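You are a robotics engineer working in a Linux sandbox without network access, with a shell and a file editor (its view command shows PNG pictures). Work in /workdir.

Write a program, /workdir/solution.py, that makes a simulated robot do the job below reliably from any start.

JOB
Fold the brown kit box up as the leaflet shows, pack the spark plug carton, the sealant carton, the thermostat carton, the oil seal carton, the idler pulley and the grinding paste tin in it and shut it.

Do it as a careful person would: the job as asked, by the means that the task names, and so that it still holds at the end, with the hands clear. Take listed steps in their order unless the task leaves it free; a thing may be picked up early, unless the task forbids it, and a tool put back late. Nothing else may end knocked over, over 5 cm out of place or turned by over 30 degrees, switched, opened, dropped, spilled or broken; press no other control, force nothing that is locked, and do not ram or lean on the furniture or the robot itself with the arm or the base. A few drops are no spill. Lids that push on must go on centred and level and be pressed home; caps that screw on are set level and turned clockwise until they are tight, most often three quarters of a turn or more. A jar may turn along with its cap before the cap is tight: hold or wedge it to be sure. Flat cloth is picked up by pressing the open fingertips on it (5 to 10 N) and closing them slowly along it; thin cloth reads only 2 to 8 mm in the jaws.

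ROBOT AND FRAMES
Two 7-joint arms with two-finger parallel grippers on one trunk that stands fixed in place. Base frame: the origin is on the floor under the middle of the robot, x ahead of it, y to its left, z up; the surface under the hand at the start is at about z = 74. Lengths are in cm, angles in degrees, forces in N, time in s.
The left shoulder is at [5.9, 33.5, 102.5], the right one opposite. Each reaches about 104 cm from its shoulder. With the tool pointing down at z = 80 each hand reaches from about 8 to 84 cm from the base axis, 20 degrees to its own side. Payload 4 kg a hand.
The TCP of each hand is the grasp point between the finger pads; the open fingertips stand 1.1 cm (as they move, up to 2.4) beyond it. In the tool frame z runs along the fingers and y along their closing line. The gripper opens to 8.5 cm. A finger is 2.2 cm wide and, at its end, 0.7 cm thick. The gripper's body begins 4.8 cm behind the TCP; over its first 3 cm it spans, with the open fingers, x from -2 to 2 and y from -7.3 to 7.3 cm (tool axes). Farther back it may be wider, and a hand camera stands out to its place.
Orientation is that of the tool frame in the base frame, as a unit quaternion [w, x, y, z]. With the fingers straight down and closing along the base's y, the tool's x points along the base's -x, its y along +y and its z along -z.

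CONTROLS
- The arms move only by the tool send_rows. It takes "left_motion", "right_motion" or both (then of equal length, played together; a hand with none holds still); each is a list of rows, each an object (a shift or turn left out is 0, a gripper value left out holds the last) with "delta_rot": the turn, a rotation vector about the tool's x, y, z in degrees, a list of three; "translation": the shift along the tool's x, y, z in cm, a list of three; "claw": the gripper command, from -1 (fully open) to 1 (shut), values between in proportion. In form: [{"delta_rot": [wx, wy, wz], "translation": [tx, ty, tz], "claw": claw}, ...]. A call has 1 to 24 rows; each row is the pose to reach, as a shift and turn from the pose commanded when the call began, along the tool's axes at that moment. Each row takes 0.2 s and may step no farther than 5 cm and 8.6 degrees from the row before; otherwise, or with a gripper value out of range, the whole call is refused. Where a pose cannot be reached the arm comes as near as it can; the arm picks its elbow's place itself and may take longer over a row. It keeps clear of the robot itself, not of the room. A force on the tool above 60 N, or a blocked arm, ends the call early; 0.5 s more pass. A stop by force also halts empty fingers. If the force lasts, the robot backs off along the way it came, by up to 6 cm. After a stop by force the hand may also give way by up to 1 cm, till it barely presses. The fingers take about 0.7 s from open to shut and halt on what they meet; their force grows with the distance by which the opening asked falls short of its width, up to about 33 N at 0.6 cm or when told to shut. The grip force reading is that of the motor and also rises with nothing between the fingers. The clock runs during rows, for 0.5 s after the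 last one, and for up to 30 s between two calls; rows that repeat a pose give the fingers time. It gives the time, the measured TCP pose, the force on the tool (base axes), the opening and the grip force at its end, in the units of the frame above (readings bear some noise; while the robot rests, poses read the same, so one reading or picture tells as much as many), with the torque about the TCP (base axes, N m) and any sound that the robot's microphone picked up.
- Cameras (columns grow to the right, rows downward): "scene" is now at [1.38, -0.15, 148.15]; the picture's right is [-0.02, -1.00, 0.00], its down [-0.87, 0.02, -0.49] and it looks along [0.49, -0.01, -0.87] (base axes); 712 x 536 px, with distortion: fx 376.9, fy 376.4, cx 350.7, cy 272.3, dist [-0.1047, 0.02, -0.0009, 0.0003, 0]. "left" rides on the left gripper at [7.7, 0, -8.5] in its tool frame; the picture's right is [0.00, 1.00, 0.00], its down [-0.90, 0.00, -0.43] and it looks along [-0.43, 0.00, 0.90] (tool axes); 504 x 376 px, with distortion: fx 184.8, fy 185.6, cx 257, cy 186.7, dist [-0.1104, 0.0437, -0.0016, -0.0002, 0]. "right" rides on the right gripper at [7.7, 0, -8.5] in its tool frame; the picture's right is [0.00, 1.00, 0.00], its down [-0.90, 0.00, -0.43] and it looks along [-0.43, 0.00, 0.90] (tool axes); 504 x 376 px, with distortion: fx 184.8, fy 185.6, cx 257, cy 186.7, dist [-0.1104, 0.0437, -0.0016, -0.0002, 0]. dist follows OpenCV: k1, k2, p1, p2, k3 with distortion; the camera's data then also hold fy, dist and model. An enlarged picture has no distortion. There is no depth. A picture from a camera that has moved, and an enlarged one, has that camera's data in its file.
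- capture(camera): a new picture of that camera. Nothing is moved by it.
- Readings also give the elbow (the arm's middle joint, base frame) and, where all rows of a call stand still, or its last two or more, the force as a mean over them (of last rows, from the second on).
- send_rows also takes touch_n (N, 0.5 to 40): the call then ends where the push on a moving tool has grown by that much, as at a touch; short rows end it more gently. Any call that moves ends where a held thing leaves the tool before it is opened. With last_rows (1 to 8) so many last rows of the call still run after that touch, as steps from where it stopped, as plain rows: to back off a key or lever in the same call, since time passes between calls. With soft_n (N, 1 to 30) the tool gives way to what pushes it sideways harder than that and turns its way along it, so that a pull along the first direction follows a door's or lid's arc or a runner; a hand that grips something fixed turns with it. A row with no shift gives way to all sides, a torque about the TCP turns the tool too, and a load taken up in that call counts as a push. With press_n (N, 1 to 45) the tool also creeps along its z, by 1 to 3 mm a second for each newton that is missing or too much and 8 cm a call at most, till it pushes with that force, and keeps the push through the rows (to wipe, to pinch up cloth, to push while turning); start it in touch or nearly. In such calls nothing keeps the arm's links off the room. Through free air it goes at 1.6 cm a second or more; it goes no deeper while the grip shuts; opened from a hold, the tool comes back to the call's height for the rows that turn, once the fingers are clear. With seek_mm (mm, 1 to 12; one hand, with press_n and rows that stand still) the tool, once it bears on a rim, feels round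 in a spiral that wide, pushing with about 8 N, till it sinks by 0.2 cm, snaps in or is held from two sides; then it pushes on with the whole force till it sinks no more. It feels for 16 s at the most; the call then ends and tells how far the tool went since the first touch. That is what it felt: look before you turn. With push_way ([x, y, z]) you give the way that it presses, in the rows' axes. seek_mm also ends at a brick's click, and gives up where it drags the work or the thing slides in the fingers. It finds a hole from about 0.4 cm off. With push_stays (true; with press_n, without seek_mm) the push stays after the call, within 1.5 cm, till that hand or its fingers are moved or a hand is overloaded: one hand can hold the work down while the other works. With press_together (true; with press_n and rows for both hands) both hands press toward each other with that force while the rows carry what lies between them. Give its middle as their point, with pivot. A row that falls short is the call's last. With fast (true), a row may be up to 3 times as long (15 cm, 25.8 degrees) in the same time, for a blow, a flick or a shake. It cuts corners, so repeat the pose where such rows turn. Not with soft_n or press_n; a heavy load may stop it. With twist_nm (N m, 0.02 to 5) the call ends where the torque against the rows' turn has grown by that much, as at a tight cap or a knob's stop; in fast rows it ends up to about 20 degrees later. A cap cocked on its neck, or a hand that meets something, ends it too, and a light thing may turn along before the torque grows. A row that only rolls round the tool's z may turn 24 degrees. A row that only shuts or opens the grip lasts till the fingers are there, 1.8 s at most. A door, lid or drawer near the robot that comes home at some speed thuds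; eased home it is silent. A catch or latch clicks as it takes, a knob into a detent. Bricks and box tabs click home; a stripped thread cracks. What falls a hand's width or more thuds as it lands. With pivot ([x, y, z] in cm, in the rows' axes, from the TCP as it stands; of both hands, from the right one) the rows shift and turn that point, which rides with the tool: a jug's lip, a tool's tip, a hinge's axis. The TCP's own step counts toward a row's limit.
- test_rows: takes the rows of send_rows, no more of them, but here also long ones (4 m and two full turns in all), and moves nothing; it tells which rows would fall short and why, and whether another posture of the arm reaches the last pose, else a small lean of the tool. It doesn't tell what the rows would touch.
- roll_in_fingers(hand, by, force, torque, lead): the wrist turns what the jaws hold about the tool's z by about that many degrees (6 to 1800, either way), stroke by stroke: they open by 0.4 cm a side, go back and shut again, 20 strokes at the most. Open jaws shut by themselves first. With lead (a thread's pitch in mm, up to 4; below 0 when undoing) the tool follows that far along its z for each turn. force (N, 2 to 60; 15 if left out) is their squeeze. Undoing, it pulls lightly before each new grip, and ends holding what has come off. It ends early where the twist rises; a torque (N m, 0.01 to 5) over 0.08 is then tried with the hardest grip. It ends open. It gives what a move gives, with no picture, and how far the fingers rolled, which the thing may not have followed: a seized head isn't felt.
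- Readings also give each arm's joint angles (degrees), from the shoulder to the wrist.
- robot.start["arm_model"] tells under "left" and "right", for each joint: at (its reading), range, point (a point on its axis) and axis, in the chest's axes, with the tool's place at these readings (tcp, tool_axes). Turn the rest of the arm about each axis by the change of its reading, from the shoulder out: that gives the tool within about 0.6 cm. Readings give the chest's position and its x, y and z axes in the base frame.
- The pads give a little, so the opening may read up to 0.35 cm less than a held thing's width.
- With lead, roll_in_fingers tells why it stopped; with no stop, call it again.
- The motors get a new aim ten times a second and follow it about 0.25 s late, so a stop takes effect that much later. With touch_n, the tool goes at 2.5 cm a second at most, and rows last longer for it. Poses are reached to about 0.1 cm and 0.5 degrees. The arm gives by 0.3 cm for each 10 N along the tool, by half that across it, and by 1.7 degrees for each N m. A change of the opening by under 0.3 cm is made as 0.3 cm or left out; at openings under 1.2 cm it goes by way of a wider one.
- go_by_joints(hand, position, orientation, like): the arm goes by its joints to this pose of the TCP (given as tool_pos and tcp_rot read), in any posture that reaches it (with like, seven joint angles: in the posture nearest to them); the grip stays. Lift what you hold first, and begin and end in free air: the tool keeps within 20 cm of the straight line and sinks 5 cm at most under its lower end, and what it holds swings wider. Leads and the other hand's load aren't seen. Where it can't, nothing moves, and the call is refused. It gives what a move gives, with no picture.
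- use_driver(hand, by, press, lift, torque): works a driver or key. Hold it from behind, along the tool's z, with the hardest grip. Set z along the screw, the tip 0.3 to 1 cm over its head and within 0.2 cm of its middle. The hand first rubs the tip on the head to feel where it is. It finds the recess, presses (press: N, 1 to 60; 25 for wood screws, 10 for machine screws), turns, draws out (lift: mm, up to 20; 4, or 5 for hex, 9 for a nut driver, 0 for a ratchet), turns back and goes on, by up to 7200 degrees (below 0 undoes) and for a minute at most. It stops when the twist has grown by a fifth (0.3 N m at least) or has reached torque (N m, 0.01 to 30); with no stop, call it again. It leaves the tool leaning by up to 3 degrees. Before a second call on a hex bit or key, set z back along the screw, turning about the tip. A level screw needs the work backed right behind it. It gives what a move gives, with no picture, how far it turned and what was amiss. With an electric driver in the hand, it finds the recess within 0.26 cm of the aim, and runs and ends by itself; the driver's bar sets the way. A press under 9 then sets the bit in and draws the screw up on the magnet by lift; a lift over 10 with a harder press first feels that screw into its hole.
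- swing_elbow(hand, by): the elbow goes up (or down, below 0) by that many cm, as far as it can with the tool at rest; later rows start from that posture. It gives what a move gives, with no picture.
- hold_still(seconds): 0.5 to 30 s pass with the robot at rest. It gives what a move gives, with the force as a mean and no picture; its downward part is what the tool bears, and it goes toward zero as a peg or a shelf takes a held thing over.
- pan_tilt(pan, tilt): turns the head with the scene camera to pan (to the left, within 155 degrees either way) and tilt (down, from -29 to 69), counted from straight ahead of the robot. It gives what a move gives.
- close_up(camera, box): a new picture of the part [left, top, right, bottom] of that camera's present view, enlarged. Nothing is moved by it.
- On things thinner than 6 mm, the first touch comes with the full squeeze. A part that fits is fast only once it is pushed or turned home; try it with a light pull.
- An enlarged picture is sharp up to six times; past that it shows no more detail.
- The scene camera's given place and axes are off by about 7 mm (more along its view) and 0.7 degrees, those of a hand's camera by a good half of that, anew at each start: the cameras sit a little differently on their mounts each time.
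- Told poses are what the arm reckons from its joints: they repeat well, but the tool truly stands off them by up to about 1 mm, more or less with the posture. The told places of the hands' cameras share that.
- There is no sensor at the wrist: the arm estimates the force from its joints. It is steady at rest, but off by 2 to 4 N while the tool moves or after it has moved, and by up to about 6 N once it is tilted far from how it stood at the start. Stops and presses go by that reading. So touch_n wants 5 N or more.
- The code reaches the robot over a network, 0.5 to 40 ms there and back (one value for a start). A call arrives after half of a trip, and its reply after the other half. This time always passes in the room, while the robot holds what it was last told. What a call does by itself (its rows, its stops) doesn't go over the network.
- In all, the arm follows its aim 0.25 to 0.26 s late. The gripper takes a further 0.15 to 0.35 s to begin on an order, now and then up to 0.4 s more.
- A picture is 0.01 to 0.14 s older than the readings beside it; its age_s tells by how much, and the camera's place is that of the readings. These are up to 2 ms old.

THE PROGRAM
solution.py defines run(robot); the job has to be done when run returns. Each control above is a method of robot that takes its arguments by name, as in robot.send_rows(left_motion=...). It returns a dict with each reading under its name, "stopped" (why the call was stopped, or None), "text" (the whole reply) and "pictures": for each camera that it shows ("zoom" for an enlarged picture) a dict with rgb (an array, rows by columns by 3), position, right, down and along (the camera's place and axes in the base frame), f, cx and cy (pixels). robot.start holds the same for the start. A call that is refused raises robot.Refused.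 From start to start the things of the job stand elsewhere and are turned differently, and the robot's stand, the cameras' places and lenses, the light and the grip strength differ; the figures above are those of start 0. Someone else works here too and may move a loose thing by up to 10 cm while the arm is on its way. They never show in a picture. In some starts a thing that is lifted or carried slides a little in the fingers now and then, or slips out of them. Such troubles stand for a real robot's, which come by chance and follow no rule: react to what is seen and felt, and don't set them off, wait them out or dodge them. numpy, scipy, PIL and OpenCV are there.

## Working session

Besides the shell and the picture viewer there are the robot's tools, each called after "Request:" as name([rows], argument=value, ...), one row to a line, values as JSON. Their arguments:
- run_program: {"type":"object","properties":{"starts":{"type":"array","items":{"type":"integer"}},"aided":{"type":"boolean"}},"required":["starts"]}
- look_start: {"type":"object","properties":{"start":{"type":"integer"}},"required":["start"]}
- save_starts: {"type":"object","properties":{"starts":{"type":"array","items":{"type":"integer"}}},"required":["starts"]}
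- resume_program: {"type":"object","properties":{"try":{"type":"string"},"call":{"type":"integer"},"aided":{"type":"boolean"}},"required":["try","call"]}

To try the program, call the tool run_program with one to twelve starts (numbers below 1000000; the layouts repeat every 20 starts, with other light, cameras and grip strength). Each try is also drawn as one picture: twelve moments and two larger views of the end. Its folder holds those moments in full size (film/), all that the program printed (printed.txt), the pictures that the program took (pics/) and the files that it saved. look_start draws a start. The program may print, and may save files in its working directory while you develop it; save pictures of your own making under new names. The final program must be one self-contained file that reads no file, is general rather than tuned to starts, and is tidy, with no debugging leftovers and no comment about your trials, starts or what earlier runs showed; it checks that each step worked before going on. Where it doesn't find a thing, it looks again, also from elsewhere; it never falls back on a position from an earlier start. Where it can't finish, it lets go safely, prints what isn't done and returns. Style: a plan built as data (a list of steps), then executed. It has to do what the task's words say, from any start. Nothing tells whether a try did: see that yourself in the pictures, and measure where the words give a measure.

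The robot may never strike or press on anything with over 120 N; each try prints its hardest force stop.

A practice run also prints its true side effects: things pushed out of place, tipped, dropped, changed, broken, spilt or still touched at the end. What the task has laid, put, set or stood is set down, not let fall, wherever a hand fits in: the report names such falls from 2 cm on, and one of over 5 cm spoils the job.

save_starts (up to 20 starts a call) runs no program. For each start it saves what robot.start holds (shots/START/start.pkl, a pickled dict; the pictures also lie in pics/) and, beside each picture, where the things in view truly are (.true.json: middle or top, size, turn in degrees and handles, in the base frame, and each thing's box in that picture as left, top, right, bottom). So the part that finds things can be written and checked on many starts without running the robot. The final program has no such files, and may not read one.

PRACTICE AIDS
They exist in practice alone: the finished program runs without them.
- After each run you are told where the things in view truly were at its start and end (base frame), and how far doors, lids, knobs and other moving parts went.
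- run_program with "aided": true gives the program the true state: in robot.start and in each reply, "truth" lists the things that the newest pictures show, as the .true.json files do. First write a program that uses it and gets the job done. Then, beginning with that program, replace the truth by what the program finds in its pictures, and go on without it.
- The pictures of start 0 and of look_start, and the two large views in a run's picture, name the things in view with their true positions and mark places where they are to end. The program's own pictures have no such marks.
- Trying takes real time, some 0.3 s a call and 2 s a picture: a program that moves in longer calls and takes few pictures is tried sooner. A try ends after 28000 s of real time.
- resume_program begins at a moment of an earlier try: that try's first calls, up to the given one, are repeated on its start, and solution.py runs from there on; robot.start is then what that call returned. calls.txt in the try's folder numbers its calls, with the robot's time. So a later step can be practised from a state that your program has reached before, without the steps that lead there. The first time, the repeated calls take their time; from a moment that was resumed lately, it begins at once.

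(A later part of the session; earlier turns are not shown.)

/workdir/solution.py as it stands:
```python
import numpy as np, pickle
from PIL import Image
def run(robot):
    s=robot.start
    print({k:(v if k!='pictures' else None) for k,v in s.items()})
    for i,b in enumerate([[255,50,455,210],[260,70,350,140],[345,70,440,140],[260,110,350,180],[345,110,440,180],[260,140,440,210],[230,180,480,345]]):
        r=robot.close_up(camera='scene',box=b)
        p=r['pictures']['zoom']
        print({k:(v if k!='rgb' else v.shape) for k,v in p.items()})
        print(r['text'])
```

View /workdir/pics/rect.png

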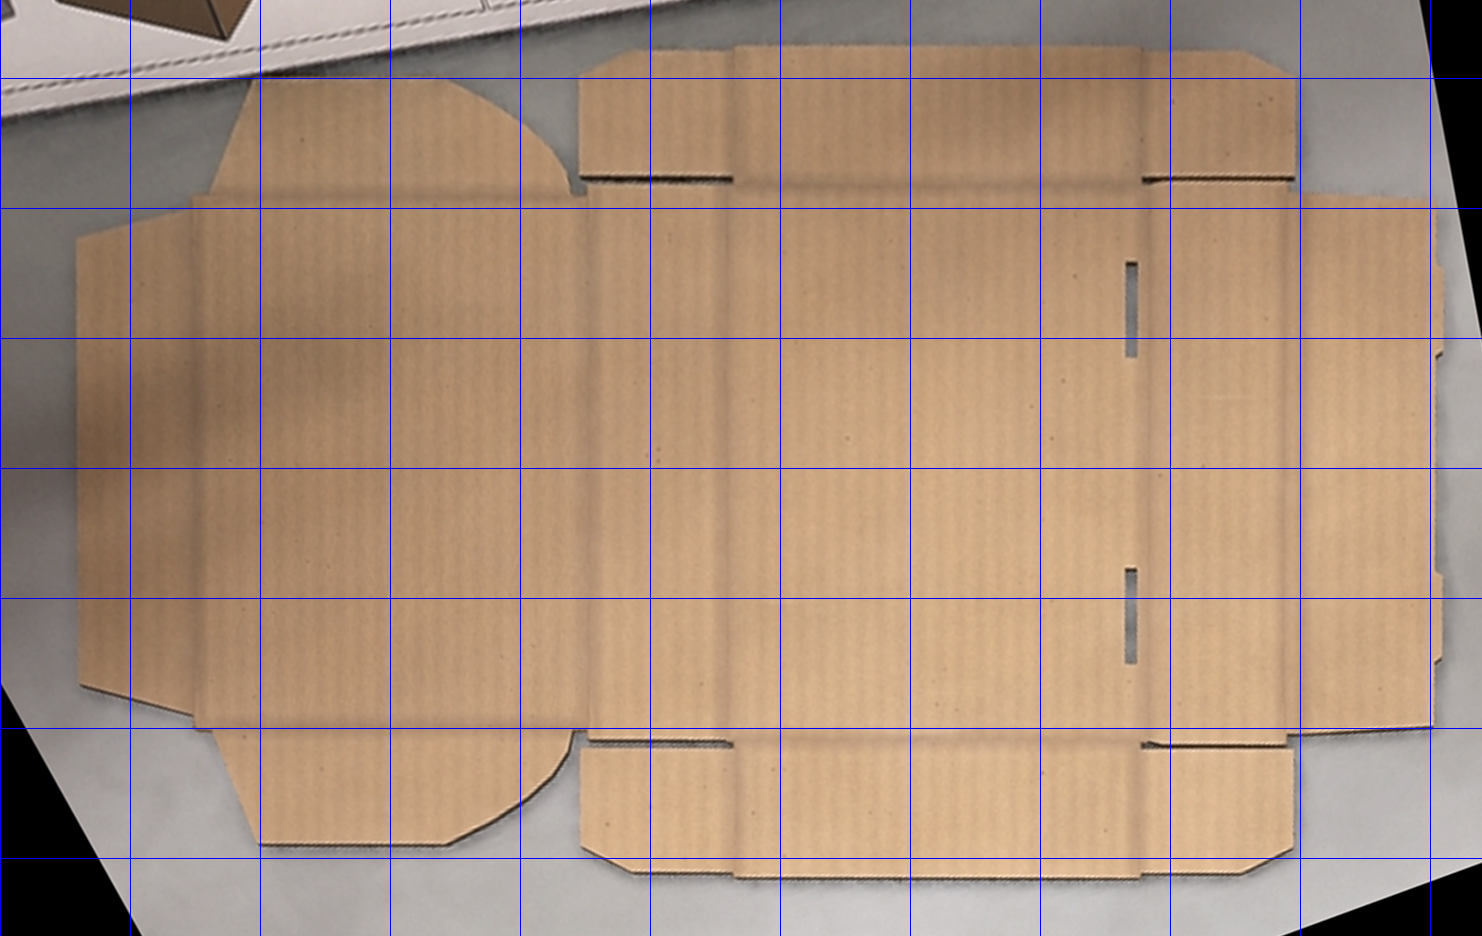

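```bash
mkdir -p /workdir/dev; cd /workdir/dev; cat > lib.py <<'EOF'
import numpy as np, cv2, time
from scipy.spatial.transform import Rotation as Rot
np.set_printoptions(precision=2, suppress=True, linewidth=200)
V=lambda *a: np.array(a,float)
def unit(v): v=np.asarray(v,float); return v/np.linalg.norm(v)
def rot(axis,deg): return Rot.from_rotvec(unit(axis)*np.radians(deg)).as_matrix()
X,Y,Z=np.eye(3)
DOWN=np.diag([-1.,1,-1])
def quat(q): return Rot.from_quat([q[1],q[2],q[3],q[0]]).as_matrix()
def tip_reach(w): return np.sqrt(5.7**2-(3.7-(8.5-w)/2)**2)-3.235
def claw(w): return float(np.clip(1-2*w/8.5,-1,1))
class Rig:
    def __init__(s,robot):
        s.r=robot; s.last=robot.start; s.cmd={}; s.n=0; s.w={}
        for h in('left','right'):
            s.sync(h); s.w[h]=s.last[h+'_width'] if s.last[h+'_width']>0.5 else 0
    def meas(s,h): return np.array(s.last[h+'_tool_pos']),quat(s.last[h+'_tcp_rot'])
    def sync(s,h): s.cmd[h]=s.meas(h)
    def call(s,name,**k):
        r=getattr(s.r,name)(**k); s.n+=1
        if 'left_tool_pos' in r: s.last=r
        return r
    def play(s,paths,step=4.5,turn=8.0,**opt):
        """paths: hand -> list of (p,R,w) key poses, all lists of equal length"""
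        hs=list(paths); cur={h:(*s.cmd[h],s.w[h]) for h in hs}; rows={h:[] for h in hs}
        for i in range(len(paths[hs[0]])):
            n=1
            for h in hs:
                p,R,w=paths[h][i]; p0,R0,w0=cur[h]
                n=max(n,int(np.ceil(np.linalg.norm(p-p0)/step)),int(np.ceil(np.degrees(Rot.from_matrix(R0.T@R).magnitude())/turn)))
            for h in hs:
                p,R,w=paths[h][i]; p0,R0,w0=cur[h]; rv=Rot.from_matrix(R0.T@R).as_rotvec()
                if w is None: w=w0
                for k in range(1,n+1): rows[h].append((p0+(p-p0)*k/n,R0@Rot.from_rotvec(rv*k/n).as_matrix(),w))
                cur[h]=(p,R,w)
        N=len(rows[hs[0]]); m=int(np.ceil(N/np.ceil(N/21)))
        for i in range(0,N,m):
            a={}
            for h in hs:
                p0,R0=s.cmd[h]
                a[h+'_motion']=[dict(translation=(R0.T@(p-p0)).tolist(),delta_rot=np.degrees(Rot.from_matrix(R0.T@R).as_rotvec()).tolist(),claw=claw(w)) for p,R,w in rows[h][i:i+m]]
            r=s.call('send_rows',**a,**opt)
            for h in hs:
                p,R,w=rows[h][i:i+m][-1]; s.cmd[h]=(p,R); s.w[h]=w
                if r['stopped'] or 'press_n' in opt or 'soft_n' in opt: s.sync(h)
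            if r['stopped']:
                print('  stopped',s.n,r['stopped']); break
        return r
    def tips(s,h,keys,**k):
        """keys: (tip point, R, w): the point midway between the fingertips"""
        return s.play({h:s.tk(h,keys)},**k)
    def tk(s,h,keys):
        out=[];w0=s.w[h]
        for p,R,w in keys:
            w0=w0 if w is None else w
            out.append((np.asarray(p,float)-R[:,2]*tip_reach(w0),R,w0))
        return out
    def tip(s,h):
        p,R=s.meas(h); return p+R[:,2]*tip_reach(s.last[h+'_width'])
    def F(s,h): return np.array(s.last[h+'_ft_force'])
    def pic(s,cam,box=None):
        if box is None: r=s.call('capture',camera=cam); s.lp=r; return r['pictures'][cam]
        r=s.call('close_up',camera=cam,box=[int(b) for b in box]); s.lp=r; return r['pictures']['zoom']
def project(c,P):
    d=np.atleast_2d(P)-c['position']; z=d@c['along']; x=d@c['right']/z; y=d@c['down']/z
    if c.get('dist') is not None:
        k1,k2,p1,p2,k3=c['dist']; r2=x*x+y*y; g=1+r2*(k1+r2*(k2+r2*k3))
        x,y=x*g+2*p1*x*y+p2*(r2+2*x*x),y*g+p1*(r2+2*y*y)+2*p2*x*y
    return np.stack([c['f']*x+c['cx'],c.get('fy',c['f'])*y+c['cy']],-1)
def truth_box(t):
    for x in t:
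        if x['name']=='brown kit box': return np.array([*x['centre'][:2],74.0]),rot(Z,x['yaw'])
def angles(t): return {x['name'][14:]:x['now'] for x in t if 'now' in x}
EOF
cat > mk.sh <<'EOF'
#!/bin/bash
cd /workdir/dev; cat lib.py "$@" > ../solution.py; python3 -m py_compile ../solution.py
EOF
chmod +x mk.sh
cat > e1.py <<'EOF'
def run(robot):
    g=Rig(robot); sc=robot.start['pictures']['scene']
    print({k:v for k,v in sc.items() if k!='rgb'})
    O,B=truth_box(robot.start['truth'])
    def zoom(P,r):
        u,v=project(sc,P)[0]; p=g.pic('scene',[u-r*1.33,v-r,u+r*1.33,v+r]); return p
    # gripper pictures: tool across the line of sight
    c=np.array(sc['position']); al=np.array(sc['along']); P=c+al*48
    g.tips('left',[(V(45,40,100),DOWN,8.5)])
    zt=-np.array(sc['right']); 
    for xt,ws in((-al,(8.5,4,0)),(np.array(sc['down']),(0,))):
        xt=unit(xt-zt*(xt@zt)); R=np.stack([xt,np.cross(zt,xt),zt],1)
        for w in ws:
            r=g.play({'right':[(P+zt*5,R,w)]*3}); print(w,r['right_width'],g.meas('right')[0],P+zt*5,r['right_joint angles'],r['right_tcp_rot'])
            zoom(P-zt*4,90)
    print(r['text']); print(r.keys())
    for q in ([-13,0,0],[13,0,0],[13,11,0]):
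        zoom(O+B@q,20); print(angles(g.lp['truth']),[x['name'] for x in g.lp['truth'] if 'now' not in x])
    R=B@DOWN
    g.tips('right',[(O+B@V(0,-5,15),R,0),(O+B@V(0,-5,1.5),R,0)])
    print(g.tip('right'),g.F('right'))
    for z in np.arange(0.6,-0.35,-0.1):
        r=g.tips('right',[(O+B@V(0,-5,z),R,0)]); print(round(z,2),g.tip('right'),g.F('right'))
    print(r['text'])
    g.tips('right',[(O+B@V(0,-5,5),R,0)])
    r=g.tips('right',[(O+B@V(0,-5,-0.5),R,0)],touch_n=6);print(r['text'])
    r=g.tips('right',[(g.tip('right')+Z*3,R,0)]);print(g.cmd['right'][0],g.meas('right')[0])
EOF
./mk.sh e1.py
```

```text
(no output)
```

Request:
run_program(starts=[10], aided=true)

```text
start 10: the program ran to its end; ended at 28 s after 26 calls; force stops 0; side effects: none; picture: runs/003_start10/film.png
truly, at the start (base frame, cm): brown kit box middle [44.5, -7.0, 74.1], turned 7.0 degrees; spark plug carton middle [34.7, 29.8, 75.2], turned 170.0 degrees; brown kit box inside top [44.5, -6.8, 74.3], turned 7.0 degrees; sealant carton middle [60.3, 31.9, 75.1], turned -80.0 degrees; thermostat carton middle [38.7, -40.7, 75.4], turned 18.0 degrees; oil seal carton middle [46.8, -35.7, 74.9], turned 6.0 degrees; idler pulley middle [59.6, -36.3, 75.2], turned -179.0 degrees; grinding paste tin middle [40.4, 40.0, 75.2], turned -179.0 degrees; brown kit box right lid wing middle [54.2, 15.7, 74.1], turned to 0.0 degrees (shut 90.0, open 0.0); brown kit box inner wall middle [46.4, -23.6, 74.1], turned to -0.0 degrees (shut 90.0, open 0.0); brown kit box wall top middle [46.1, -20.7, 74.1], turned to -0.0 degrees (shut 90.0, open 0.0); brown kit box lid middle [42.1, 14.0, 74.1], turned to 0.0 degrees (shut 90.0, open 0.0); brown kit box front wall middle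 [45.7, -17.8, 74.1], turned to -0.0 degrees (shut 90.0, open 0.0); brown kit box right back ear middle [56.5, 5.2, 74.1], turned to 0.0 degrees (shut 90.0, open 0.0); brown kit box lid flap middle [41.0, 23.8, 74.1], turned to 0.0 degrees (shut 90.0, open 0.0); brown kit box back wall middle [43.2, 3.8, 74.1], turned to -0.0 degrees (shut 90.0, open 0.0)
truly, at the end (base frame, cm): brown kit box middle [44.5, -7.0, 74.1], turned 7.0 degrees; spark plug carton middle [34.7, 29.8, 75.2], turned 170.0 degrees; brown kit box inside top [44.5, -6.8, 74.3], turned 7.0 degrees; sealant carton middle [60.3, 31.9, 75.1], turned -80.0 degrees; thermostat carton middle [38.7, -40.7, 75.4], turned 18.0 degrees; oil seal carton middle [46.8, -35.7, 74.9], turned 6.0 degrees; idler pulley middle [59.6, -36.3, 75.2], turned -179.0 degrees; grinding paste tin middle [40.4, 40.0, 75.2], turned -179.0 degrees; brown kit box front wall middle [45.7, -17.8, 74.1], turned to -0.0 degrees (shut 90.0, open 0.0); brown kit box wall top middle [46.1, -20.7, 74.1], turned to -0.0 degrees (shut 90.0, open 0.0); brown kit box inner wall middle [46.4, -23.6, 74.1], turned to -0.0 degrees (shut 90.0, open 0.0); brown kit box right front ear middle [58.9, -16.2, 74.1], turned to -0.0 degrees (shut 90.0, open 0.0); brown kit box right side middle [57.7, -5.5, 74.1], turned to 0.0 degrees (shut 90.0, open 0.0); brown kit box left front ear middle [32.5, -19.2, 74.1], turned to -0.0 degrees (shut 90.0, open 0.0); brown kit box left side middle [31.3, -8.5, 74.1], turned to 0.0 degrees (shut 90.0, open 0.0); brown kit box back wall middle [43.2, 3.8, 74.1], turned to -0.0 degrees (shut 90.0, open 0.0)
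truly, parts that move: brown kit box right lid wing turns from 90 (shut) to 0 (open) degrees: 0 at the start, 0 to 0 on the way, 0 at the end; brown kit box inner wall turns from 90 (shut) to 0 (open) degrees: -0 at the start, -0 to -0 on the way, -0 at the end; brown kit box wall top turns from 90 (shut) to 0 (open) degrees: -0 at the start, -0 to -0 on the way, -0 at the end; brown kit box lid turns from 90 (shut) to 0 (open) degrees: 0 at the start, 0 to 0 on the way, 0 at the end; brown kit box front wall turns from 90 (shut) to 0 (open) degrees: -0 at the start, -0 to -0 on the way, -0 at the end; brown kit box right back ear turns from 90 (shut) to 0 (open) degrees: 0 at the start, 0 to 0 on the way, 0 at the end; brown kit box lid flap turns from 90 (shut) to 0 (open) degrees: 0 at the start, 0 to 0 on the way, 0 at the end; brown kit box back wall turns from 90 (shut) to 0 (open) degrees: -0 at the start, -0 to -0 on the way, -0 at the end
alant carton', 'thermostat carton', 'oil seal carton', 'idler pulley', 'grinding paste tin']
{'lid flap': 0.0, 'left back ear': 0.0, 'left lid wing': 0.0, 'left side': 0.0, 'back wall': -0.0, 'right lid wing': 0.0, 'lid': 0.0, 'left front ear': -0.0} ['brown kit box', 'spark plug carton', 'brown kit box inside', 'sealant carton', 'thermostat carton', 'oil seal carton', 'idler pulley', 'grinding paste tin']
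[ 47.63 -14.49  76.97] [ 0.  -1.6  1.1]
0.6 [ 47.56 -14.49  76.02] [-0.5  1.   2.2]
0.5 [ 47.58 -14.53  75.9 ] [0.1 0.4 1.2]
0.4 [ 47.56 -14.52  75.78] [-0.7  0.9  1.4]
0.3 [ 47.66 -14.51  75.69] [-0.5  0.  -0.3]
0.2 [ 47.68 -14.51  75.64] [ 0.5 -0.3  0.7]
0.1 [ 47.63 -14.5   75.6 ] [-0.6  0.2  1.1]
0.0 [ 47.65 -14.51  75.48] [-1.4  0.4  1.5]
-0.1 [ 47.64 -14.5   75.37] [-0.9 -1.   0.6]
-0.2 [ 47.63 -14.5   75.24] [-0.4 -0.7  0.1]
-0.3 [ 47.63 -14.51  75.13] [1.1 0.1 0.9]
clock: 23.7
left_tool_pos: [45.03, 40.01, 101.18]
left_tcp_rot: [0.0, 0.0, 1.0, 0.0]
left_ft_force: [0.1, -0.9, 0.5]
left_wrist_torque: [0.1, 0.12, -0.02]
left_width: 8.52
left_grip_force: 0.2
left_joint angles: [-43.9, 19.8, -45.4, 95.5, 14.7, 71.0, 175.4]
left_elbow: [15.39, 43.1, 142.2]
right_tool_pos: [47.55, -14.37, 77.56]
right_tcp_rot: [0.014, -0.078, 0.996, -0.03]
right_ft_force: [1.1, 0.1, 0.9]
right_wrist_torque: [0.09, 0.14, -0.07]
right_width: 0.0
right_grip_force: 23.4
right_joint angles: [-3.0, 52.3, -48.3, 103.3, 54.9, 51.8, 116.0]
right_elbow: [38.91, -35.51, 128.59]
right joints allow a turn about the tool's z of: [360.0, -70.0]
chest position: [0.0, 0.0, 102.48]
chest axes: [[1.0, 0.0, 0.0], [0.0, 1.0, 0.0], [0.0, 0.0, 1.0]]
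head pan, tilt: [-1.6, 58.4]
clock: 27.4
left_tool_pos: [45.03, 40.01, 101.18]
left_tcp_rot: [0.0, 0.0, 1.0, 0.0]
left_ft_force: [-0.2, -0.9, 0.2]
left_wrist_torque: [0.1, 0.08, -0.01]
left_width: 8.52
left_grip_force: 0.0
left_joint angles: [-43.9, 19.8, -45.4, 95.5, 14.7, 71.0, 175.4]
left_elbow: [15.39, 43.1, 142.2]
right_tool_pos: [47.5, -14.42, 77.32]
right_tcp_rot: [0.014, -0.078, 0.996, -0.029]
right_ft_force: [-0.9, -0.8, 1.7]
right_wrist_torque: [-0.05, -0.17, 0.14]
right_width: 0.0
right_grip_force: 22.7
right_joint angles: [-3.2, 52.7, -48.6, 103.4, 55.6, 51.9, 115.6]
right_elbow: [39.12, -35.59, 128.3]
right joints allow a turn about the tool's z of: [360.0, -70.0]
chest position: [0.0, 0.0, 102.48]
chest axes: [[1.0, 0.0, 0.0], [0.0, 1.0, 0.0], [0.0, 0.0, 1.0]]
head pan, tilt: [-1.6, 58.4]
[ 47.58 -14.56  80.33] [ 49.94 -16.7   81.98]
```

```bash
cd /workdir; head -40 runs/003_start10/printed.txt | cut -c1-400; cd runs/003_start10/pics; ls; python3 -c "
import cv2,glob,numpy as np
f=sorted(glob.glob('*zoom.png'))[:4]
i=[cv2.convertScaleAbs(cv2.imread(x),alpha=1.6) for x in f]
cv2.imwrite('/workdir/pics/t.png',np.vstack([np.hstack(i[:2]),np.hstack(i[2:])]))"
```

```text
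{'position': array([  1.68,  -0.2 , 148.43]), 'right': array([-0.03, -1.  ,  0.  ]), 'down': array([-0.85,  0.02, -0.52]), 'along': array([ 0.52, -0.01, -0.85]), 'f': 387.2, 'cx': 350.7, 'cy': 272.3, 'fy': 386.6, 'dist': array([-0.1 ,  0.02, -0.  ,  0.  ,  0.  ]), 'model': 'radial', 'age_s': 0.098}
8.5 8.52 [ 27.76   2.81 107.36] [ 26.97   4.11 107.55] [-34.0, 81.3, -99.4, 145.1, -17.1, -21.2, 126.9] [-0.328, 0.342, 0.642, 0.603]
4 4.03 [ 27.8    2.81 107.36] [ 26.97   4.11 107.55] [-34.1, 81.2, -99.4, 145.0, -17.1, -21.0, 126.9] [-0.327, 0.342, 0.642, 0.603]
0 0.0 [ 27.8    2.81 107.36] [ 26.97   4.11 107.55] [-34.1, 81.2, -99.4, 145.0, -17.1, -21.0, 126.9] [-0.327, 0.342, 0.642, 0.603]
0 0.0 [ 27.81   2.79 107.38] [ 26.97   4.11 107.55] [-36.1, 63.3, -83.4, 144.7, 45.2, -25.7, 153.7] [0.195, -0.214, 0.694, 0.659]
clock: 12.7
left_tool_pos: [45.03, 40.01, 101.18]
left_tcp_rot: [0.0, 0.0, 1.0, 0.0]
left_ft_force: [-1.0, -0.5, 0.7]
left_mean force: [-0.98, -0.47, 0.63]
left_wrist_torque: [-0.03, -0.08, -0.04]
left_width: 8.52
left_grip_force: 0.1
left_joint angles: [-43.9, 19.8, -45.4, 95.5, 14.7, 71.0, 175.4]
left_elbow: [15.39, 43.1, 142.2]
right_tool_pos: [27.81, 2.79, 107.38]
right_tcp_rot: [0.195, -0.214, 0.694, 0.659]
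right_ft_force: [0.0, 0.3, 2.1]
right_mean force: [-0.55, 0.18, 1.4]
right_wrist_torque: [-0.39, -0.11, -0.09]
right_width: 0.0
right_grip_force: 22.5
right_joint angles: [-36.1, 63.3, -83.4, 144.7, 45.2, -25.7, 153.7]
right_elbow: [35.5, -55.91, 121.98]
right joints allow a turn about the tool's z of: [360.0, -50.0]
chest position: [0.0, 0.0, 102.48]
chest axes: [[1.0, 0.0, 0.0], [0.0, 1.0, 0.0], [0.0, 0.0, 1.0]]
head pan, tilt: [-1.6, 58.4]
dict_keys(['stopped', 'text', 'clock', 'left_tool_pos', 'left_tcp_rot', 'left_ft_force', 'left_mean force', 'left_wrist_torque', 'left_width', 'left_grip_force', 'left_joint angles', 'left_elbow', 'right_tool_pos', 'right_tcp_rot', 'right_ft_force', 'right_mean force', 'right_wrist_torque', 'right_width', 'right_grip_force', 'right_joint angles', 'right_elbow', "right joints allow a turn about the
{'lid flap': 0.0, 'left back ear': 0.0, 'left lid wing': 0.0, 'left side': 0.0, 'back wall': -0.0, 'right lid wing': 0.0, 'lid': 0.0, 'left front ear': -0.0} ['brown kit box', 'spark plug carton', 'brown kit box inside', 'sealant carton', 'thermostat carton', 'oil seal carton', 'idler pulley', 'grinding paste tin']
{'lid flap': 0.0, 'left back ear': 0.0, 'left lid wing': 0.0, 'left side': 0.0, 'back wall': -0.0, 'right lid wing': 0.0, 'lid': 0.0, 'left front ear': -0.0} ['brown kit box', 'spark plug carton', 'brown kit box inside', 'sealant carton', 'thermostat carton', 'oil seal carton', 'idler pulley', 'grinding paste tin']
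{'lid flap': 0.0, 'left back ear': 0.0, 'left lid wing': 0.0, 'left side': 0.0, 'back wall': -0.0, 'right lid wing': 0.0, 'lid': 0.0, 'left front ear': -0.0} ['brown kit box', 'spark plug carton', 'brown kit box inside', 'sealant carton', 'thermostat carton', 'oil seal carton', 'idler pulley', 'grinding paste tin']
[ 47.63 -14.49  76.97] [ 0.  -1.6  1.1]
0.6 [ 47.56 -14.49  76.02] [-0.5  1.   2.2]
0.5 [ 47.58 -14.53  75.9 ] [0.1 0.4 1.2]
0.4 [ 47.56 -14.52  75.78] [-0.7  0.9  1.4]
0.3 [ 47.66 -14.51  75.69] [-0.5  0.  -0.3]
0.2 [ 47.68 -14.51  75.64] [ 0.5 -0.3  0.7]
0.1 [ 47.63 -14.5   75.6 ] [-0.6  0.2  1.1]
0.0 [ 47.65 -14.51  75.48] [-1.4  0.4  1.5]
000_left.json
000_left.png
000_right.json
000_right.png
000_scene.json
000_scene.png
004_zoom.json
004_zoom.png
006_zoom.json
006_zoom.png
008_zoom.json
008_zoom.png
011_zoom.json
011_zoom.png
012_zoom.json
012_zoom.png
013_zoom.json
013_zoom.png
014_zoom.json
014_zoom.png
```

View /workdir/pics/t.png

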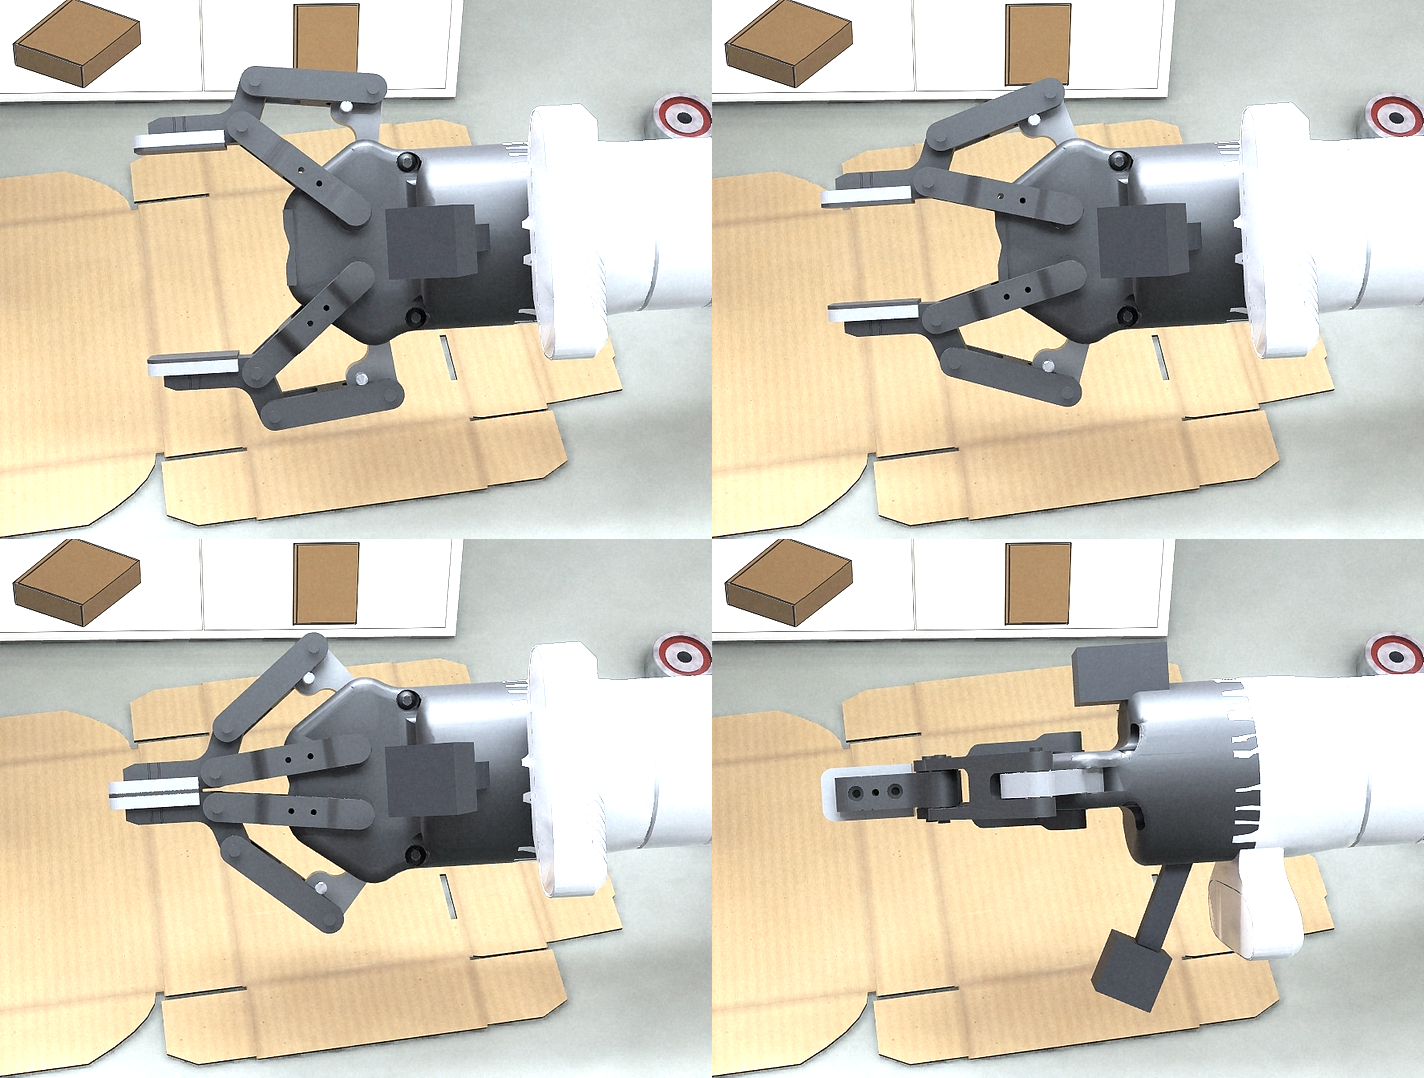

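```bash
cd /workdir/dev; python3 - <<'EOF'
s=open('lib.py').read()
s=s.replace("def play(s,paths,step=4.5,turn=8.0,**opt):","def play(s,paths,step=4.5,turn=8.0,free=False,**opt):")
s=s.replace("        hs=list(paths); cur=","        if free:\n            for h in paths: s.sync(h)\n        hs=list(paths); cur=")
s+='''
def report(g,tag,hands=('left','right'),cam=None):
    if cam: g.pic(cam); t=g.lp['truth']
    else: t=g.last['truth']
    b=[x for x in t if x['name']=='brown kit box']
    print(g.n,tag,{k:v for k,v in angles(t).items() if abs(v)>0.5},[(x['centre'],x['yaw'],x['tilt']) for x in b],*[(h[0],g.F(h)) for h in hands])
'''
open('lib.py','w').write(s)
EOF
cat > e2.py <<'EOF'
def run(robot):
    g=Rig(robot); sc=robot.start['pictures']['scene']
    O,B=truth_box(robot.start['truth']); W=lambda *a:O+B@V(*a)
    def zoom(P,r):
        u,v=project(sc,P)[0]; p=g.pic('scene',[u-r*1.33,v-r,u+r*1.33,v+r]); return p
    RL=B@rot(X,-30)@DOWN; RR=B@rot(X,15)@DOWN
    g.play({'left':g.tk('left',[(W(0,8,15),RL,0),(W(0,4,2),RL,0)]),'right':g.tk('right',[(W(-17.5,-3,18),RR,0),(W(-17.5,-3,1.5),RR,0)])},free=True)
    print(list(g.last.keys()), g.last.get('pictures',{}).keys())
    g.tips('left',[(W(0,4,1.5),RL,0)],free=True); g.tips('right',[(W(-17.5,-3,1.0),RR,0)],free=True)
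    for z in (0.8,0.6,0.4,0.2):
        g.tips('left',[(W(0,4,z),RL,0)]); print(z,B.T@(g.tip('left')-O),g.F('left'))
    for z in (0.4,0.3,0.2,0.1,0.0,0.22):
        g.tips('right',[(W(-17.5,-3,z),RR,0)]); print(z,B.T@(g.tip('right')-O),g.F('right'))
    for x in (-17.3,-17.2,-17.1,-17.0):
        g.tips('right',[(W(x,-3,0.2),RR,0)]); print(x,B.T@(g.tip('right')-O),g.F('right'))
    report(g,'contact')
    zoom(W(-12,0,3),60)
    r=5.25
    def arc(a): return W(-10.65-r*np.cos(np.radians(a))-1.1,-3,0.2+r*np.sin(np.radians(a)))
    for a0,a1 in ((0,10),(10,20),(20,40),(40,60)):
        g.tips('right',[(arc(a),RR,0) for a in np.linspace(a0,a1,5)]); report(g,f'arc {a1}')
        zoom(W(-12,0,3),60); print(angles(g.lp['truth']))
    for x in (-13,-11.9,-10,-8.5):
        g.tips('right',[(W(x,-3,3),RR,0)],step=0.5); zoom(W(-12,0,3),60); print(x,angles(g.lp['truth']),g.F('right'))
        g.tips('right',[(W(-17.5,-3,3),RR,0)],step=1); zoom(W(-12,0,3),60); print('rest',angles(g.lp['truth']))
    g.call('hold_still',seconds=20);zoom(W(-12,0,3),60); print('rest',angles(g.lp['truth']))
EOF
./mk.sh e2.py
```

```text
(no output)
```

Request:
run_program(starts=[10], aided=true)

```text
start 10: the program ran to its end; ended at 62 s after 44 calls; force stops 0; side effects: kit box is still touched; picture: runs/004_start10/film.png
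truly, at the start (base frame, cm): brown kit box middle [44.5, -7.0, 74.1], turned 7.0 degrees; spark plug carton middle [34.7, 29.8, 75.2], turned 170.0 degrees; brown kit box inside top [44.5, -6.8, 74.3], turned 7.0 degrees; sealant carton middle [60.3, 31.9, 75.1], turned -80.0 degrees; thermostat carton middle [38.7, -40.7, 75.4], turned 18.0 degrees; oil seal carton middle [46.8, -35.7, 74.9], turned 6.0 degrees; idler pulley middle [59.6, -36.3, 75.2], turned -179.0 degrees; grinding paste tin middle [40.4, 40.0, 75.2], turned -179.0 degrees; brown kit box right lid wing middle [54.2, 15.7, 74.1], turned to 0.0 degrees (shut 90.0, open 0.0); brown kit box inner wall middle [46.4, -23.6, 74.1], turned to -0.0 degrees (shut 90.0, open 0.0); brown kit box wall top middle [46.1, -20.7, 74.1], turned to -0.0 degrees (shut 90.0, open 0.0); brown kit box lid middle [42.1, 14.0, 74.1], turned to 0.0 degrees (shut 90.0, open 0.0); brown kit box front wall middle [45.7, -17.8, 74.1], turned to -0.0 degrees (shut 90.0, open 0.0); brown kit box right back ear middle [56.5, 5.2, 74.1], turned to 0.0 degrees (shut 90.0, open 0.0); brown kit box lid flap middle [41.0, 23.8, 74.1], turned to 0.0 degrees (shut 90.0, open 0.0); brown kit box back wall middle [43.2, 3.8, 74.1], turned to -0.0 degrees (shut 90.0, open 0.0)
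truly, at the end (base frame, cm): brown kit box middle [44.6, -7.0, 74.1], turned 7.0 degrees; spark plug carton middle [34.7, 29.8, 75.2], turned 170.0 degrees; brown kit box inside top [44.5, -6.8, 74.3], turned 7.0 degrees; sealant carton middle [60.3, 31.9, 75.1], turned -80.0 degrees; thermostat carton middle [38.7, -40.7, 75.4], turned 18.0 degrees; oil seal carton middle [46.8, -35.7, 74.9], turned 6.0 degrees; idler pulley middle [59.6, -36.3, 75.2], turned -179.0 degrees; grinding paste tin middle [40.4, 40.0, 75.2], turned -179.0 degrees; brown kit box back wall middle [43.3, 3.7, 74.1], turned to 0.0 degrees (shut 90.0, open 0.0); brown kit box left side middle [31.3, -8.6, 74.2], turned to 1.3 degrees (shut 90.0, open 0.0); brown kit box left front ear middle [32.6, -19.3, 74.2], turned to -0.0 degrees (shut 90.0, open 0.0); brown kit box right side middle [57.8, -5.5, 74.1], turned to 0.0 degrees (shut 90.0, open 0.0); brown kit box right back ear middle [56.5, 5.2, 74.1], turned to 0.0 degrees (shut 90.0, open 0.0); brown kit box left back ear middle [30.1, 2.1, 74.2], turned to 0.0 degrees (shut 90.0, open 0.0); brown kit box lid middle [42.1, 14.0, 74.1], turned to -0.0 degrees (shut 90.0, open 0.0); brown kit box front wall middle [45.8, -17.8, 74.1], turned to -0.0 degrees (shut 90.0, open 0.0)
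truly, parts that move: brown kit box right lid wing turns from 90 (shut) to 0 (open) degrees: 0 at the start, 0 to 0 on the way, 0 at the end; brown kit box inner wall turns from 90 (shut) to 0 (open) degrees: -0 at the start, -0 to -0 on the way, -0 at the end; brown kit box wall top turns from 90 (shut) to 0 (open) degrees: -0 at the start, -0 to -0 on the way, -0 at the end; brown kit box lid turns from 90 (shut) to 0 (open) degrees: 0 at the start, 0 to 0 on the way, -0 at the end; brown kit box front wall turns from 90 (shut) to 0 (open) degrees: -0 at the start, -0 to -0 on the way, -0 at the end; brown kit box right back ear turns from 90 (shut) to 0 (open) degrees: 0 at the start, 0 to 0 on the way, 0 at the end; brown kit box lid flap turns from 90 (shut) to 0 (open) degrees: 0 at the start, 0 to 0 on the way, 0 at the end; brown kit box back wall turns from 90 (shut) to 0 (open) degrees: -0 at the start, -0 to -0 on the way, 0 at the end
ont ear': -0.0, 'right side': 0.0, 'right back ear': 0.0, 'left back ear': 0.0, 'lid': -0.0, 'front wall': 0.0}
21 arc 20 {'left side': 1.3} [([44.6, -7.0, 74.1], 7.0, 0)] ('l', array([ 0. , -1. ,  2.6])) ('r', array([ 0.7,  0.6, -0.8]))
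{'back wall': 0.0, 'left side': 1.3, 'left front ear': -0.0, 'right side': 0.0, 'right back ear': 0.0, 'left back ear': 0.0, 'lid': -0.0, 'front wall': 0.0}
23 arc 40 {'left side': 1.3} [([44.6, -7.0, 74.1], 7.0, 0)] ('l', array([ 0.1, -1.1,  2.6])) ('r', array([-0.1, -0.5, -1.6]))
{'back wall': 0.0, 'left side': 1.3, 'left front ear': -0.0, 'right side': 0.0, 'right back ear': 0.0, 'left back ear': 0.0, 'lid': -0.0, 'front wall': 0.0}
25 arc 60 {'left side': 1.3} [([44.6, -7.0, 74.1], 7.0, 0)] ('l', array([-0.1, -1.2,  2.6])) ('r', array([-0.7,  0.6, -1.6]))
{'back wall': 0.0, 'left side': 1.3, 'left front ear': -0.0, 'right side': 0.0, 'right back ear': 0.0, 'left back ear': 0.0, 'lid': -0.0, 'front wall': 0.0}
-13 {'back wall': 0.0, 'left side': 1.3, 'left front ear': -0.0, 'right side': 0.0, 'right back ear': 0.0, 'left back ear': 0.0, 'front wall': 0.0, 'lid': -0.0} [-0.9  0.  -0.2]
rest {'back wall': 0.0, 'left side': 1.3, 'left front ear': -0.0, 'right side': 0.0, 'right back ear': 0.0, 'left back ear': 0.0, 'lid': -0.0, 'front wall': 0.0}
-11.9 {'back wall': 0.0, 'left side': 1.3, 'left front ear': -0.0, 'right side': 0.0, 'right back ear': 0.0, 'left back ear': 0.0, 'front wall': 0.0, 'lid': -0.0} [-1.5 -1.7 -0.4]
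rest {'back wall': 0.0, 'left side': 1.3, 'left front ear': -0.0, 'right side': 0.0, 'right back ear': 0.0, 'left back ear': 0.0, 'lid': -0.0, 'front wall': 0.0}
-10 {'back wall': 0.0, 'left side': 1.3, 'left front ear': -0.0, 'front wall': 0.0, 'right side': 0.0, 'right back ear': 0.0, 'left back ear': 0.0, 'wall top': -0.0} [-2.1 -0.9  0.8]
rest {'back wall': 0.0, 'left side': 1.3, 'left front ear': -0.0, 'right side': 0.0, 'right back ear': 0.0, 'left back ear': 0.0, 'lid': -0.0, 'front wall': -0.0}
-8.5 {'back wall': 0.0, 'left side': 1.3, 'left front ear': -0.0, 'front wall': -0.0, 'wall top': -0.0, 'right side': 0.0, 'right back ear': 0.0, 'left back ear': 0.0} [-1.   1.2 -0.4]
rest {'back wall': 0.0, 'left side': 1.3, 'left front ear': -0.0, 'right side': 0.0, 'right back ear': 0.0, 'left back ear': 0.0, 'lid': -0.0, 'front wall': -0.0}
rest {'back wall': 0.0, 'left side': 1.3, 'left front ear': -0.0, 'right side': 0.0, 'right back ear': 0.0, 'left back ear': 0.0, 'lid': -0.0, 'front wall': -0.0}
```

```bash
cd /workdir; cat > dev/show.py <<'EOF'
import sys,glob,cv2,numpy as np,os
# show.py [run] pattern/indices... : tile pictures of a run
a=sys.argv[1:]
d=sorted(glob.glob('/workdir/runs/*'))[-1]
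if a and a[0].startswith('r'): d=glob.glob(f'/workdir/runs/{a[0][1:]}*')[0]; a=a[1:]
cols=3; wd=480
while a and a[0][0] in 'cw':
    if a[0][0]=='c': cols=int(a[0][1:])
    else: wd=int(a[0][1:])
    a=a[1:]
fs=[f for f in sorted(glob.glob(d+'/pics/*.png'),key=lambda f:int(os.path.basename(f).split('_')[0])) if not os.path.basename(f).startswith('000')]
if a:
    sel=[]
    for x in a:
        if ':' in x:
            lo,hi=x.split(':'); sel+=[f for f in fs if int(lo)<=int(os.path.basename(f).split('_')[0])<=int(hi)]
        else: sel+=[f for f in fs if int(os.path.basename(f).split('_')[0])==int(x)]
    fs=sel
ims=[]
for f in fs:
    i=cv2.imread(f); i=cv2.resize(i,(wd,wd*3//4),interpolation=cv2.INTER_AREA); i=cv2.convertScaleAbs(i,alpha=min(1.8,230/np.percentile(i,97)))
    cv2.putText(i,os.path.basename(f)[:-4],(4,16),0,0.55,(0,255,255),2); ims.append(i)
while len(ims)%cols: ims.append(0*ims[0])
cv2.imwrite('/workdir/pics/t.png',np.vstack([np.hstack(ims[i:i+cols]) for i in range(0,len(ims),cols)]))
print(d,len(fs))
EOF
cat $(ls -d runs/* | tail -1)/printed.txt | cut -c1-700; python3 dev/show.py c4 w360
```

```text
['stopped', 'text', 'clock', 'left_tool_pos', 'left_tcp_rot', 'left_ft_force', 'left_wrist_torque', 'left_width', 'left_grip_force', 'left_joint angles', 'left_elbow', 'right_tool_pos', 'right_tcp_rot', 'right_ft_force', 'right_wrist_torque', 'right_width', 'right_grip_force', 'right_joint angles', 'right_elbow', "left joints allow a turn about the tool's z of", "right joints allow a turn about the tool's z of", 'chest position', 'chest axes', 'head pan, tilt', 'truth', 'pictures'] dict_keys([])
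0.8 [0.06 4.06 0.82] [-0.5 -2.1  0.6]
0.6 [0.02 4.07 0.62] [-0.7 -1.7 -0.2]
0.4 [0.08 4.09 0.43] [ 0.  -1.3 -0.1]
0.2 [0.08 4.09 0.4 ] [-0.8 -0.7  2.7]
0.4 [-17.49  -3.03   0.38] [ 0.4  0.  -0.4]
0.3 [-17.5   -2.97   0.28] [0.4 0.4 0. ]
0.2 [-17.53  -3.01   0.18] [-0.1 -0.2  1.4]
0.1 [-17.53  -3.01   0.08] [0.6 0.9 2.6]
0.0 [-17.46  -3.02   0.05] [-0.4  0.7  3.4]
0.22 [-17.51  -2.93   0.2 ] [-0.7  0.3  0.3]
-17.3 [-17.28  -2.95   0.21] [-0.6 -0.3 -0.4]
-17.2 [-17.2   -2.97   0.19] [-0.2 -0.1  1. ]
-17.1 [-17.09  -2.97   0.18] [-0.8  0.1  0.8]
-17.0 [-17.05  -2.99   0.18] [-1.7  1.4  0.6]
17 contact {} [([44.5, -7.0, 74.1], 7.0, 0)] ('l', array([-0.4, -0.9,  2.8])) ('r', array([-1.7,  1.4,  0.6]))
19 arc 10 {'left side': 1.3} [([44.6, -7.0, 74.1], 7.0, 0)] ('l', array([ 0. , -0.9,  2.6])) ('r', array([-0.6, -1.8, -1.3]))
{'back wall': 0.0, 'left side': 1.3, 'left front ear': -0.0, 'right side': 0.0, 'right back ear': 0.0, 'left back ear': 0.0, 'lid': -0.0, 'front wall': 0.0}
21 arc 20 {'left side': 1.3} [([44.6, -7.0, 74.1], 7.0, 0)] ('l', array([ 0. , -1. ,  2.6])) ('r', array([ 0.7,  0.6, -0.8]))
{'back wall': 0.0, 'left side': 1.3, 'left front ear': -0.0, 'right side': 0.0, 'right back ear': 0.0, 'left back ear': 0.0, 'lid': -0.0, 'front wall': 0.0}
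23 arc 40 {'left side': 1.3} [([44.6, -7.0, 74.1], 7.0, 0)] ('l', array([ 0.1, -1.1,  2.6])) ('r', array([-0.1, -0.5, -1.6]))
{'back wall': 0.0, 'left side': 1.3, 'left front ear': -0.0, 'right side': 0.0, 'right back ear': 0.0, 'left back ear': 0.0, 'lid': -0.0, 'front wall': 0.0}
25 arc 60 {'left side': 1.3} [([44.6, -7.0, 74.1], 7.0, 0)] ('l', array([-0.1, -1.2,  2.6])) ('r', array([-0.7,  0.6, -1.6]))
{'back wall': 0.0, 'left side': 1.3, 'left front ear': -0.0, 'right side': 0.0, 'right back ear': 0.0, 'left back ear': 0.0, 'lid': -0.0, 'front wall': 0.0}
-13 {'back wall': 0.0, 'left side': 1.3, 'left front ear': -0.0, 'right side': 0.0, 'right back ear': 0.0, 'left back ear': 0.0, 'front wall': 0.0, 'lid': -0.0} [-0.9  0.  -0.2]
rest {'back wall': 0.0, 'left side': 1.3, 'left front ear': -0.0, 'right side': 0.0, 'right back ear': 0.0, 'left back ear': 0.0, 'lid': -0.0, 'front wall': 0.0}
-11.9 {'back wall': 0.0, 'left side': 1.3, 'left front ear': -0.0, 'right side': 0.0, 'right back ear': 0.0, 'left back ear': 0.0, 'front wall': 0.0, 'lid': -0.0} [-1.5 -1.7 -0.4]
rest {'back wall': 0.0, 'left side': 1.3, 'left front ear': -0.0, 'right side': 0.0, 'right back ear': 0.0, 'left back ear': 0.0, 'lid': -0.0, 'front wall': 0.0}
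-10 {'back wall': 0.0, 'left side': 1.3, 'left front ear': -0.0, 'front wall': 0.0, 'right side': 0.0, 'right back ear': 0.0, 'left back ear': 0.0, 'wall top': -0.0} [-2.1 -0.9  0.8]
rest {'back wall': 0.0, 'left side': 1.3, 'left front ear': -0.0, 'right side': 0.0, 'right back ear': 0.0, 'left back ear': 0.0, 'lid': -0.0, 'front wall': -0.0}
-8.5 {'back wall': 0.0, 'left side': 1.3, 'left front ear': -0.0, 'front wall': -0.0, 'wall top': -0.0, 'right side': 0.0, 'right back ear': 0.0, 'left back ear': 0.0} [-1.   1.2 -0.4]
rest {'back wall': 0.0, 'left side': 1.3, 'left front ear': -0.0, 'right side': 0.0, 'right back ear': 0.0, 'left back ear': 0.0, 'lid': -0.0, 'front wall': -0.0}
rest {'back wall': 0.0, 'left side': 1.3, 'left front ear': -0.0, 'right side': 0.0, 'right back ear': 0.0, 'left back ear': 0.0, 'lid': -0.0, 'front wall': -0.0}
/workdir/runs/004_start10 14
```

```bash
cd /workdir/dev; python3 - <<'EOF'
s=open('lib.py').read()
i=s.index('def report')
s=s[:i]+'''_log=open('log.txt','w')
def print(*a):
    _log.write(' '.join(str(np.round(x,2)) if isinstance(x,(float,np.floating)) else str(x) for x in a)+'\\n'); _log.flush()
def report(g,tag,cam='right',hands=('left','right')):
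    if cam:
        u=g.pic(cam) if cam!='none' else None; t=g.lp['truth']
    else: t=g.last['truth']
    b=[x for x in t if x['name']=='brown kit box']
    print(g.n,tag,' '.join(f'{k}={v}' for k,v in angles(t).items() if abs(v)>0.5),*[f"box {x['centre']} {x['yaw']} {x['tilt']}" for x in b],*[f'{h[0]}{np.round(g.F(h),1)}' for h in hands])
'''
open('lib.py','w').write(s)
EOF
cat > log.sh <<'EOF'
#!/bin/bash
d=$(ls -d /workdir/runs/* | tail -${1:-1}); for x in $d; do echo $x; cat $(find $x -name log.txt) | cut -c1-${2:-260}; done
EOF
chmod +x log.sh
cat > e2.py <<'EOF'
def run(robot):
    g=Rig(robot); sc=robot.start['pictures']['scene']
    O,B=truth_box(robot.start['truth']); W=lambda *a:O+B@V(*a)
    def zoom(P,r):
        u,v=project(sc,P)[0]; p=g.pic('scene',[u-r*1.33,v-r,u+r*1.33,v+r]); return p
    RL=B@rot(X,-30)@DOWN; RR=B@rot(X,15)@DOWN
    g.play({'left':g.tk('left',[(W(0,8,15),RL,0),(W(0,4,2),RL,0)]),'right':g.tk('right',[(W(-17.5,-3,18),RR,0),(W(-17.5,-3,1.5),RR,0)])},free=True)
    g.tips('left',[(W(0,4,1.5),RL,0)],free=True); g.tips('right',[(W(-17.5,-3,1.0),RR,0)],free=True)
    for z in (0.2,0,-0.2,-0.4):
        g.tips('left',[(W(0,4,z),RL,0)]); print(z,B.T@(g.tip('left')-O),g.F('left'))
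    for x in (-17.5,-17.0,-16.9,-16.8):
        g.tips('right',[(W(x,-3,0.15),RR,0)]); print(x,B.T@(g.tip('right')-O),g.F('right'))
    report(g,'contact',None)
    zoom(W(-12,0,3),60)
    r=5.05
    def arc(a): return W(-10.65-r*np.cos(np.radians(a))-1.1,-3,0.15+r*np.sin(np.radians(a)))
    for a0,a1 in ((0,5),(5,10),(10,20),(20,40),(40,60)):
        g.tips('right',[(arc(a),RR,0) for a in np.linspace(a0,a1,5)]); report(g,f'arc {a1}',None)
    zoom(W(-12,0,3),60)
    for x in (-13,-11.9,-10,-8.5):
        g.tips('right',[(W(x,-3,3.5),RR,0)],step=0.5); report(g,f'x {x}',None); zoom(W(-12,0,3),60)
        g.tips('right',[(W(-17.5,-3,3.5),RR,0)],step=1); report(g,'rest',None)
    g.call('hold_still',seconds=20);zoom(W(-12,0,3),60); report(g,'rest')
EOF
./mk.sh e2.py
```

```text
(no output)
```

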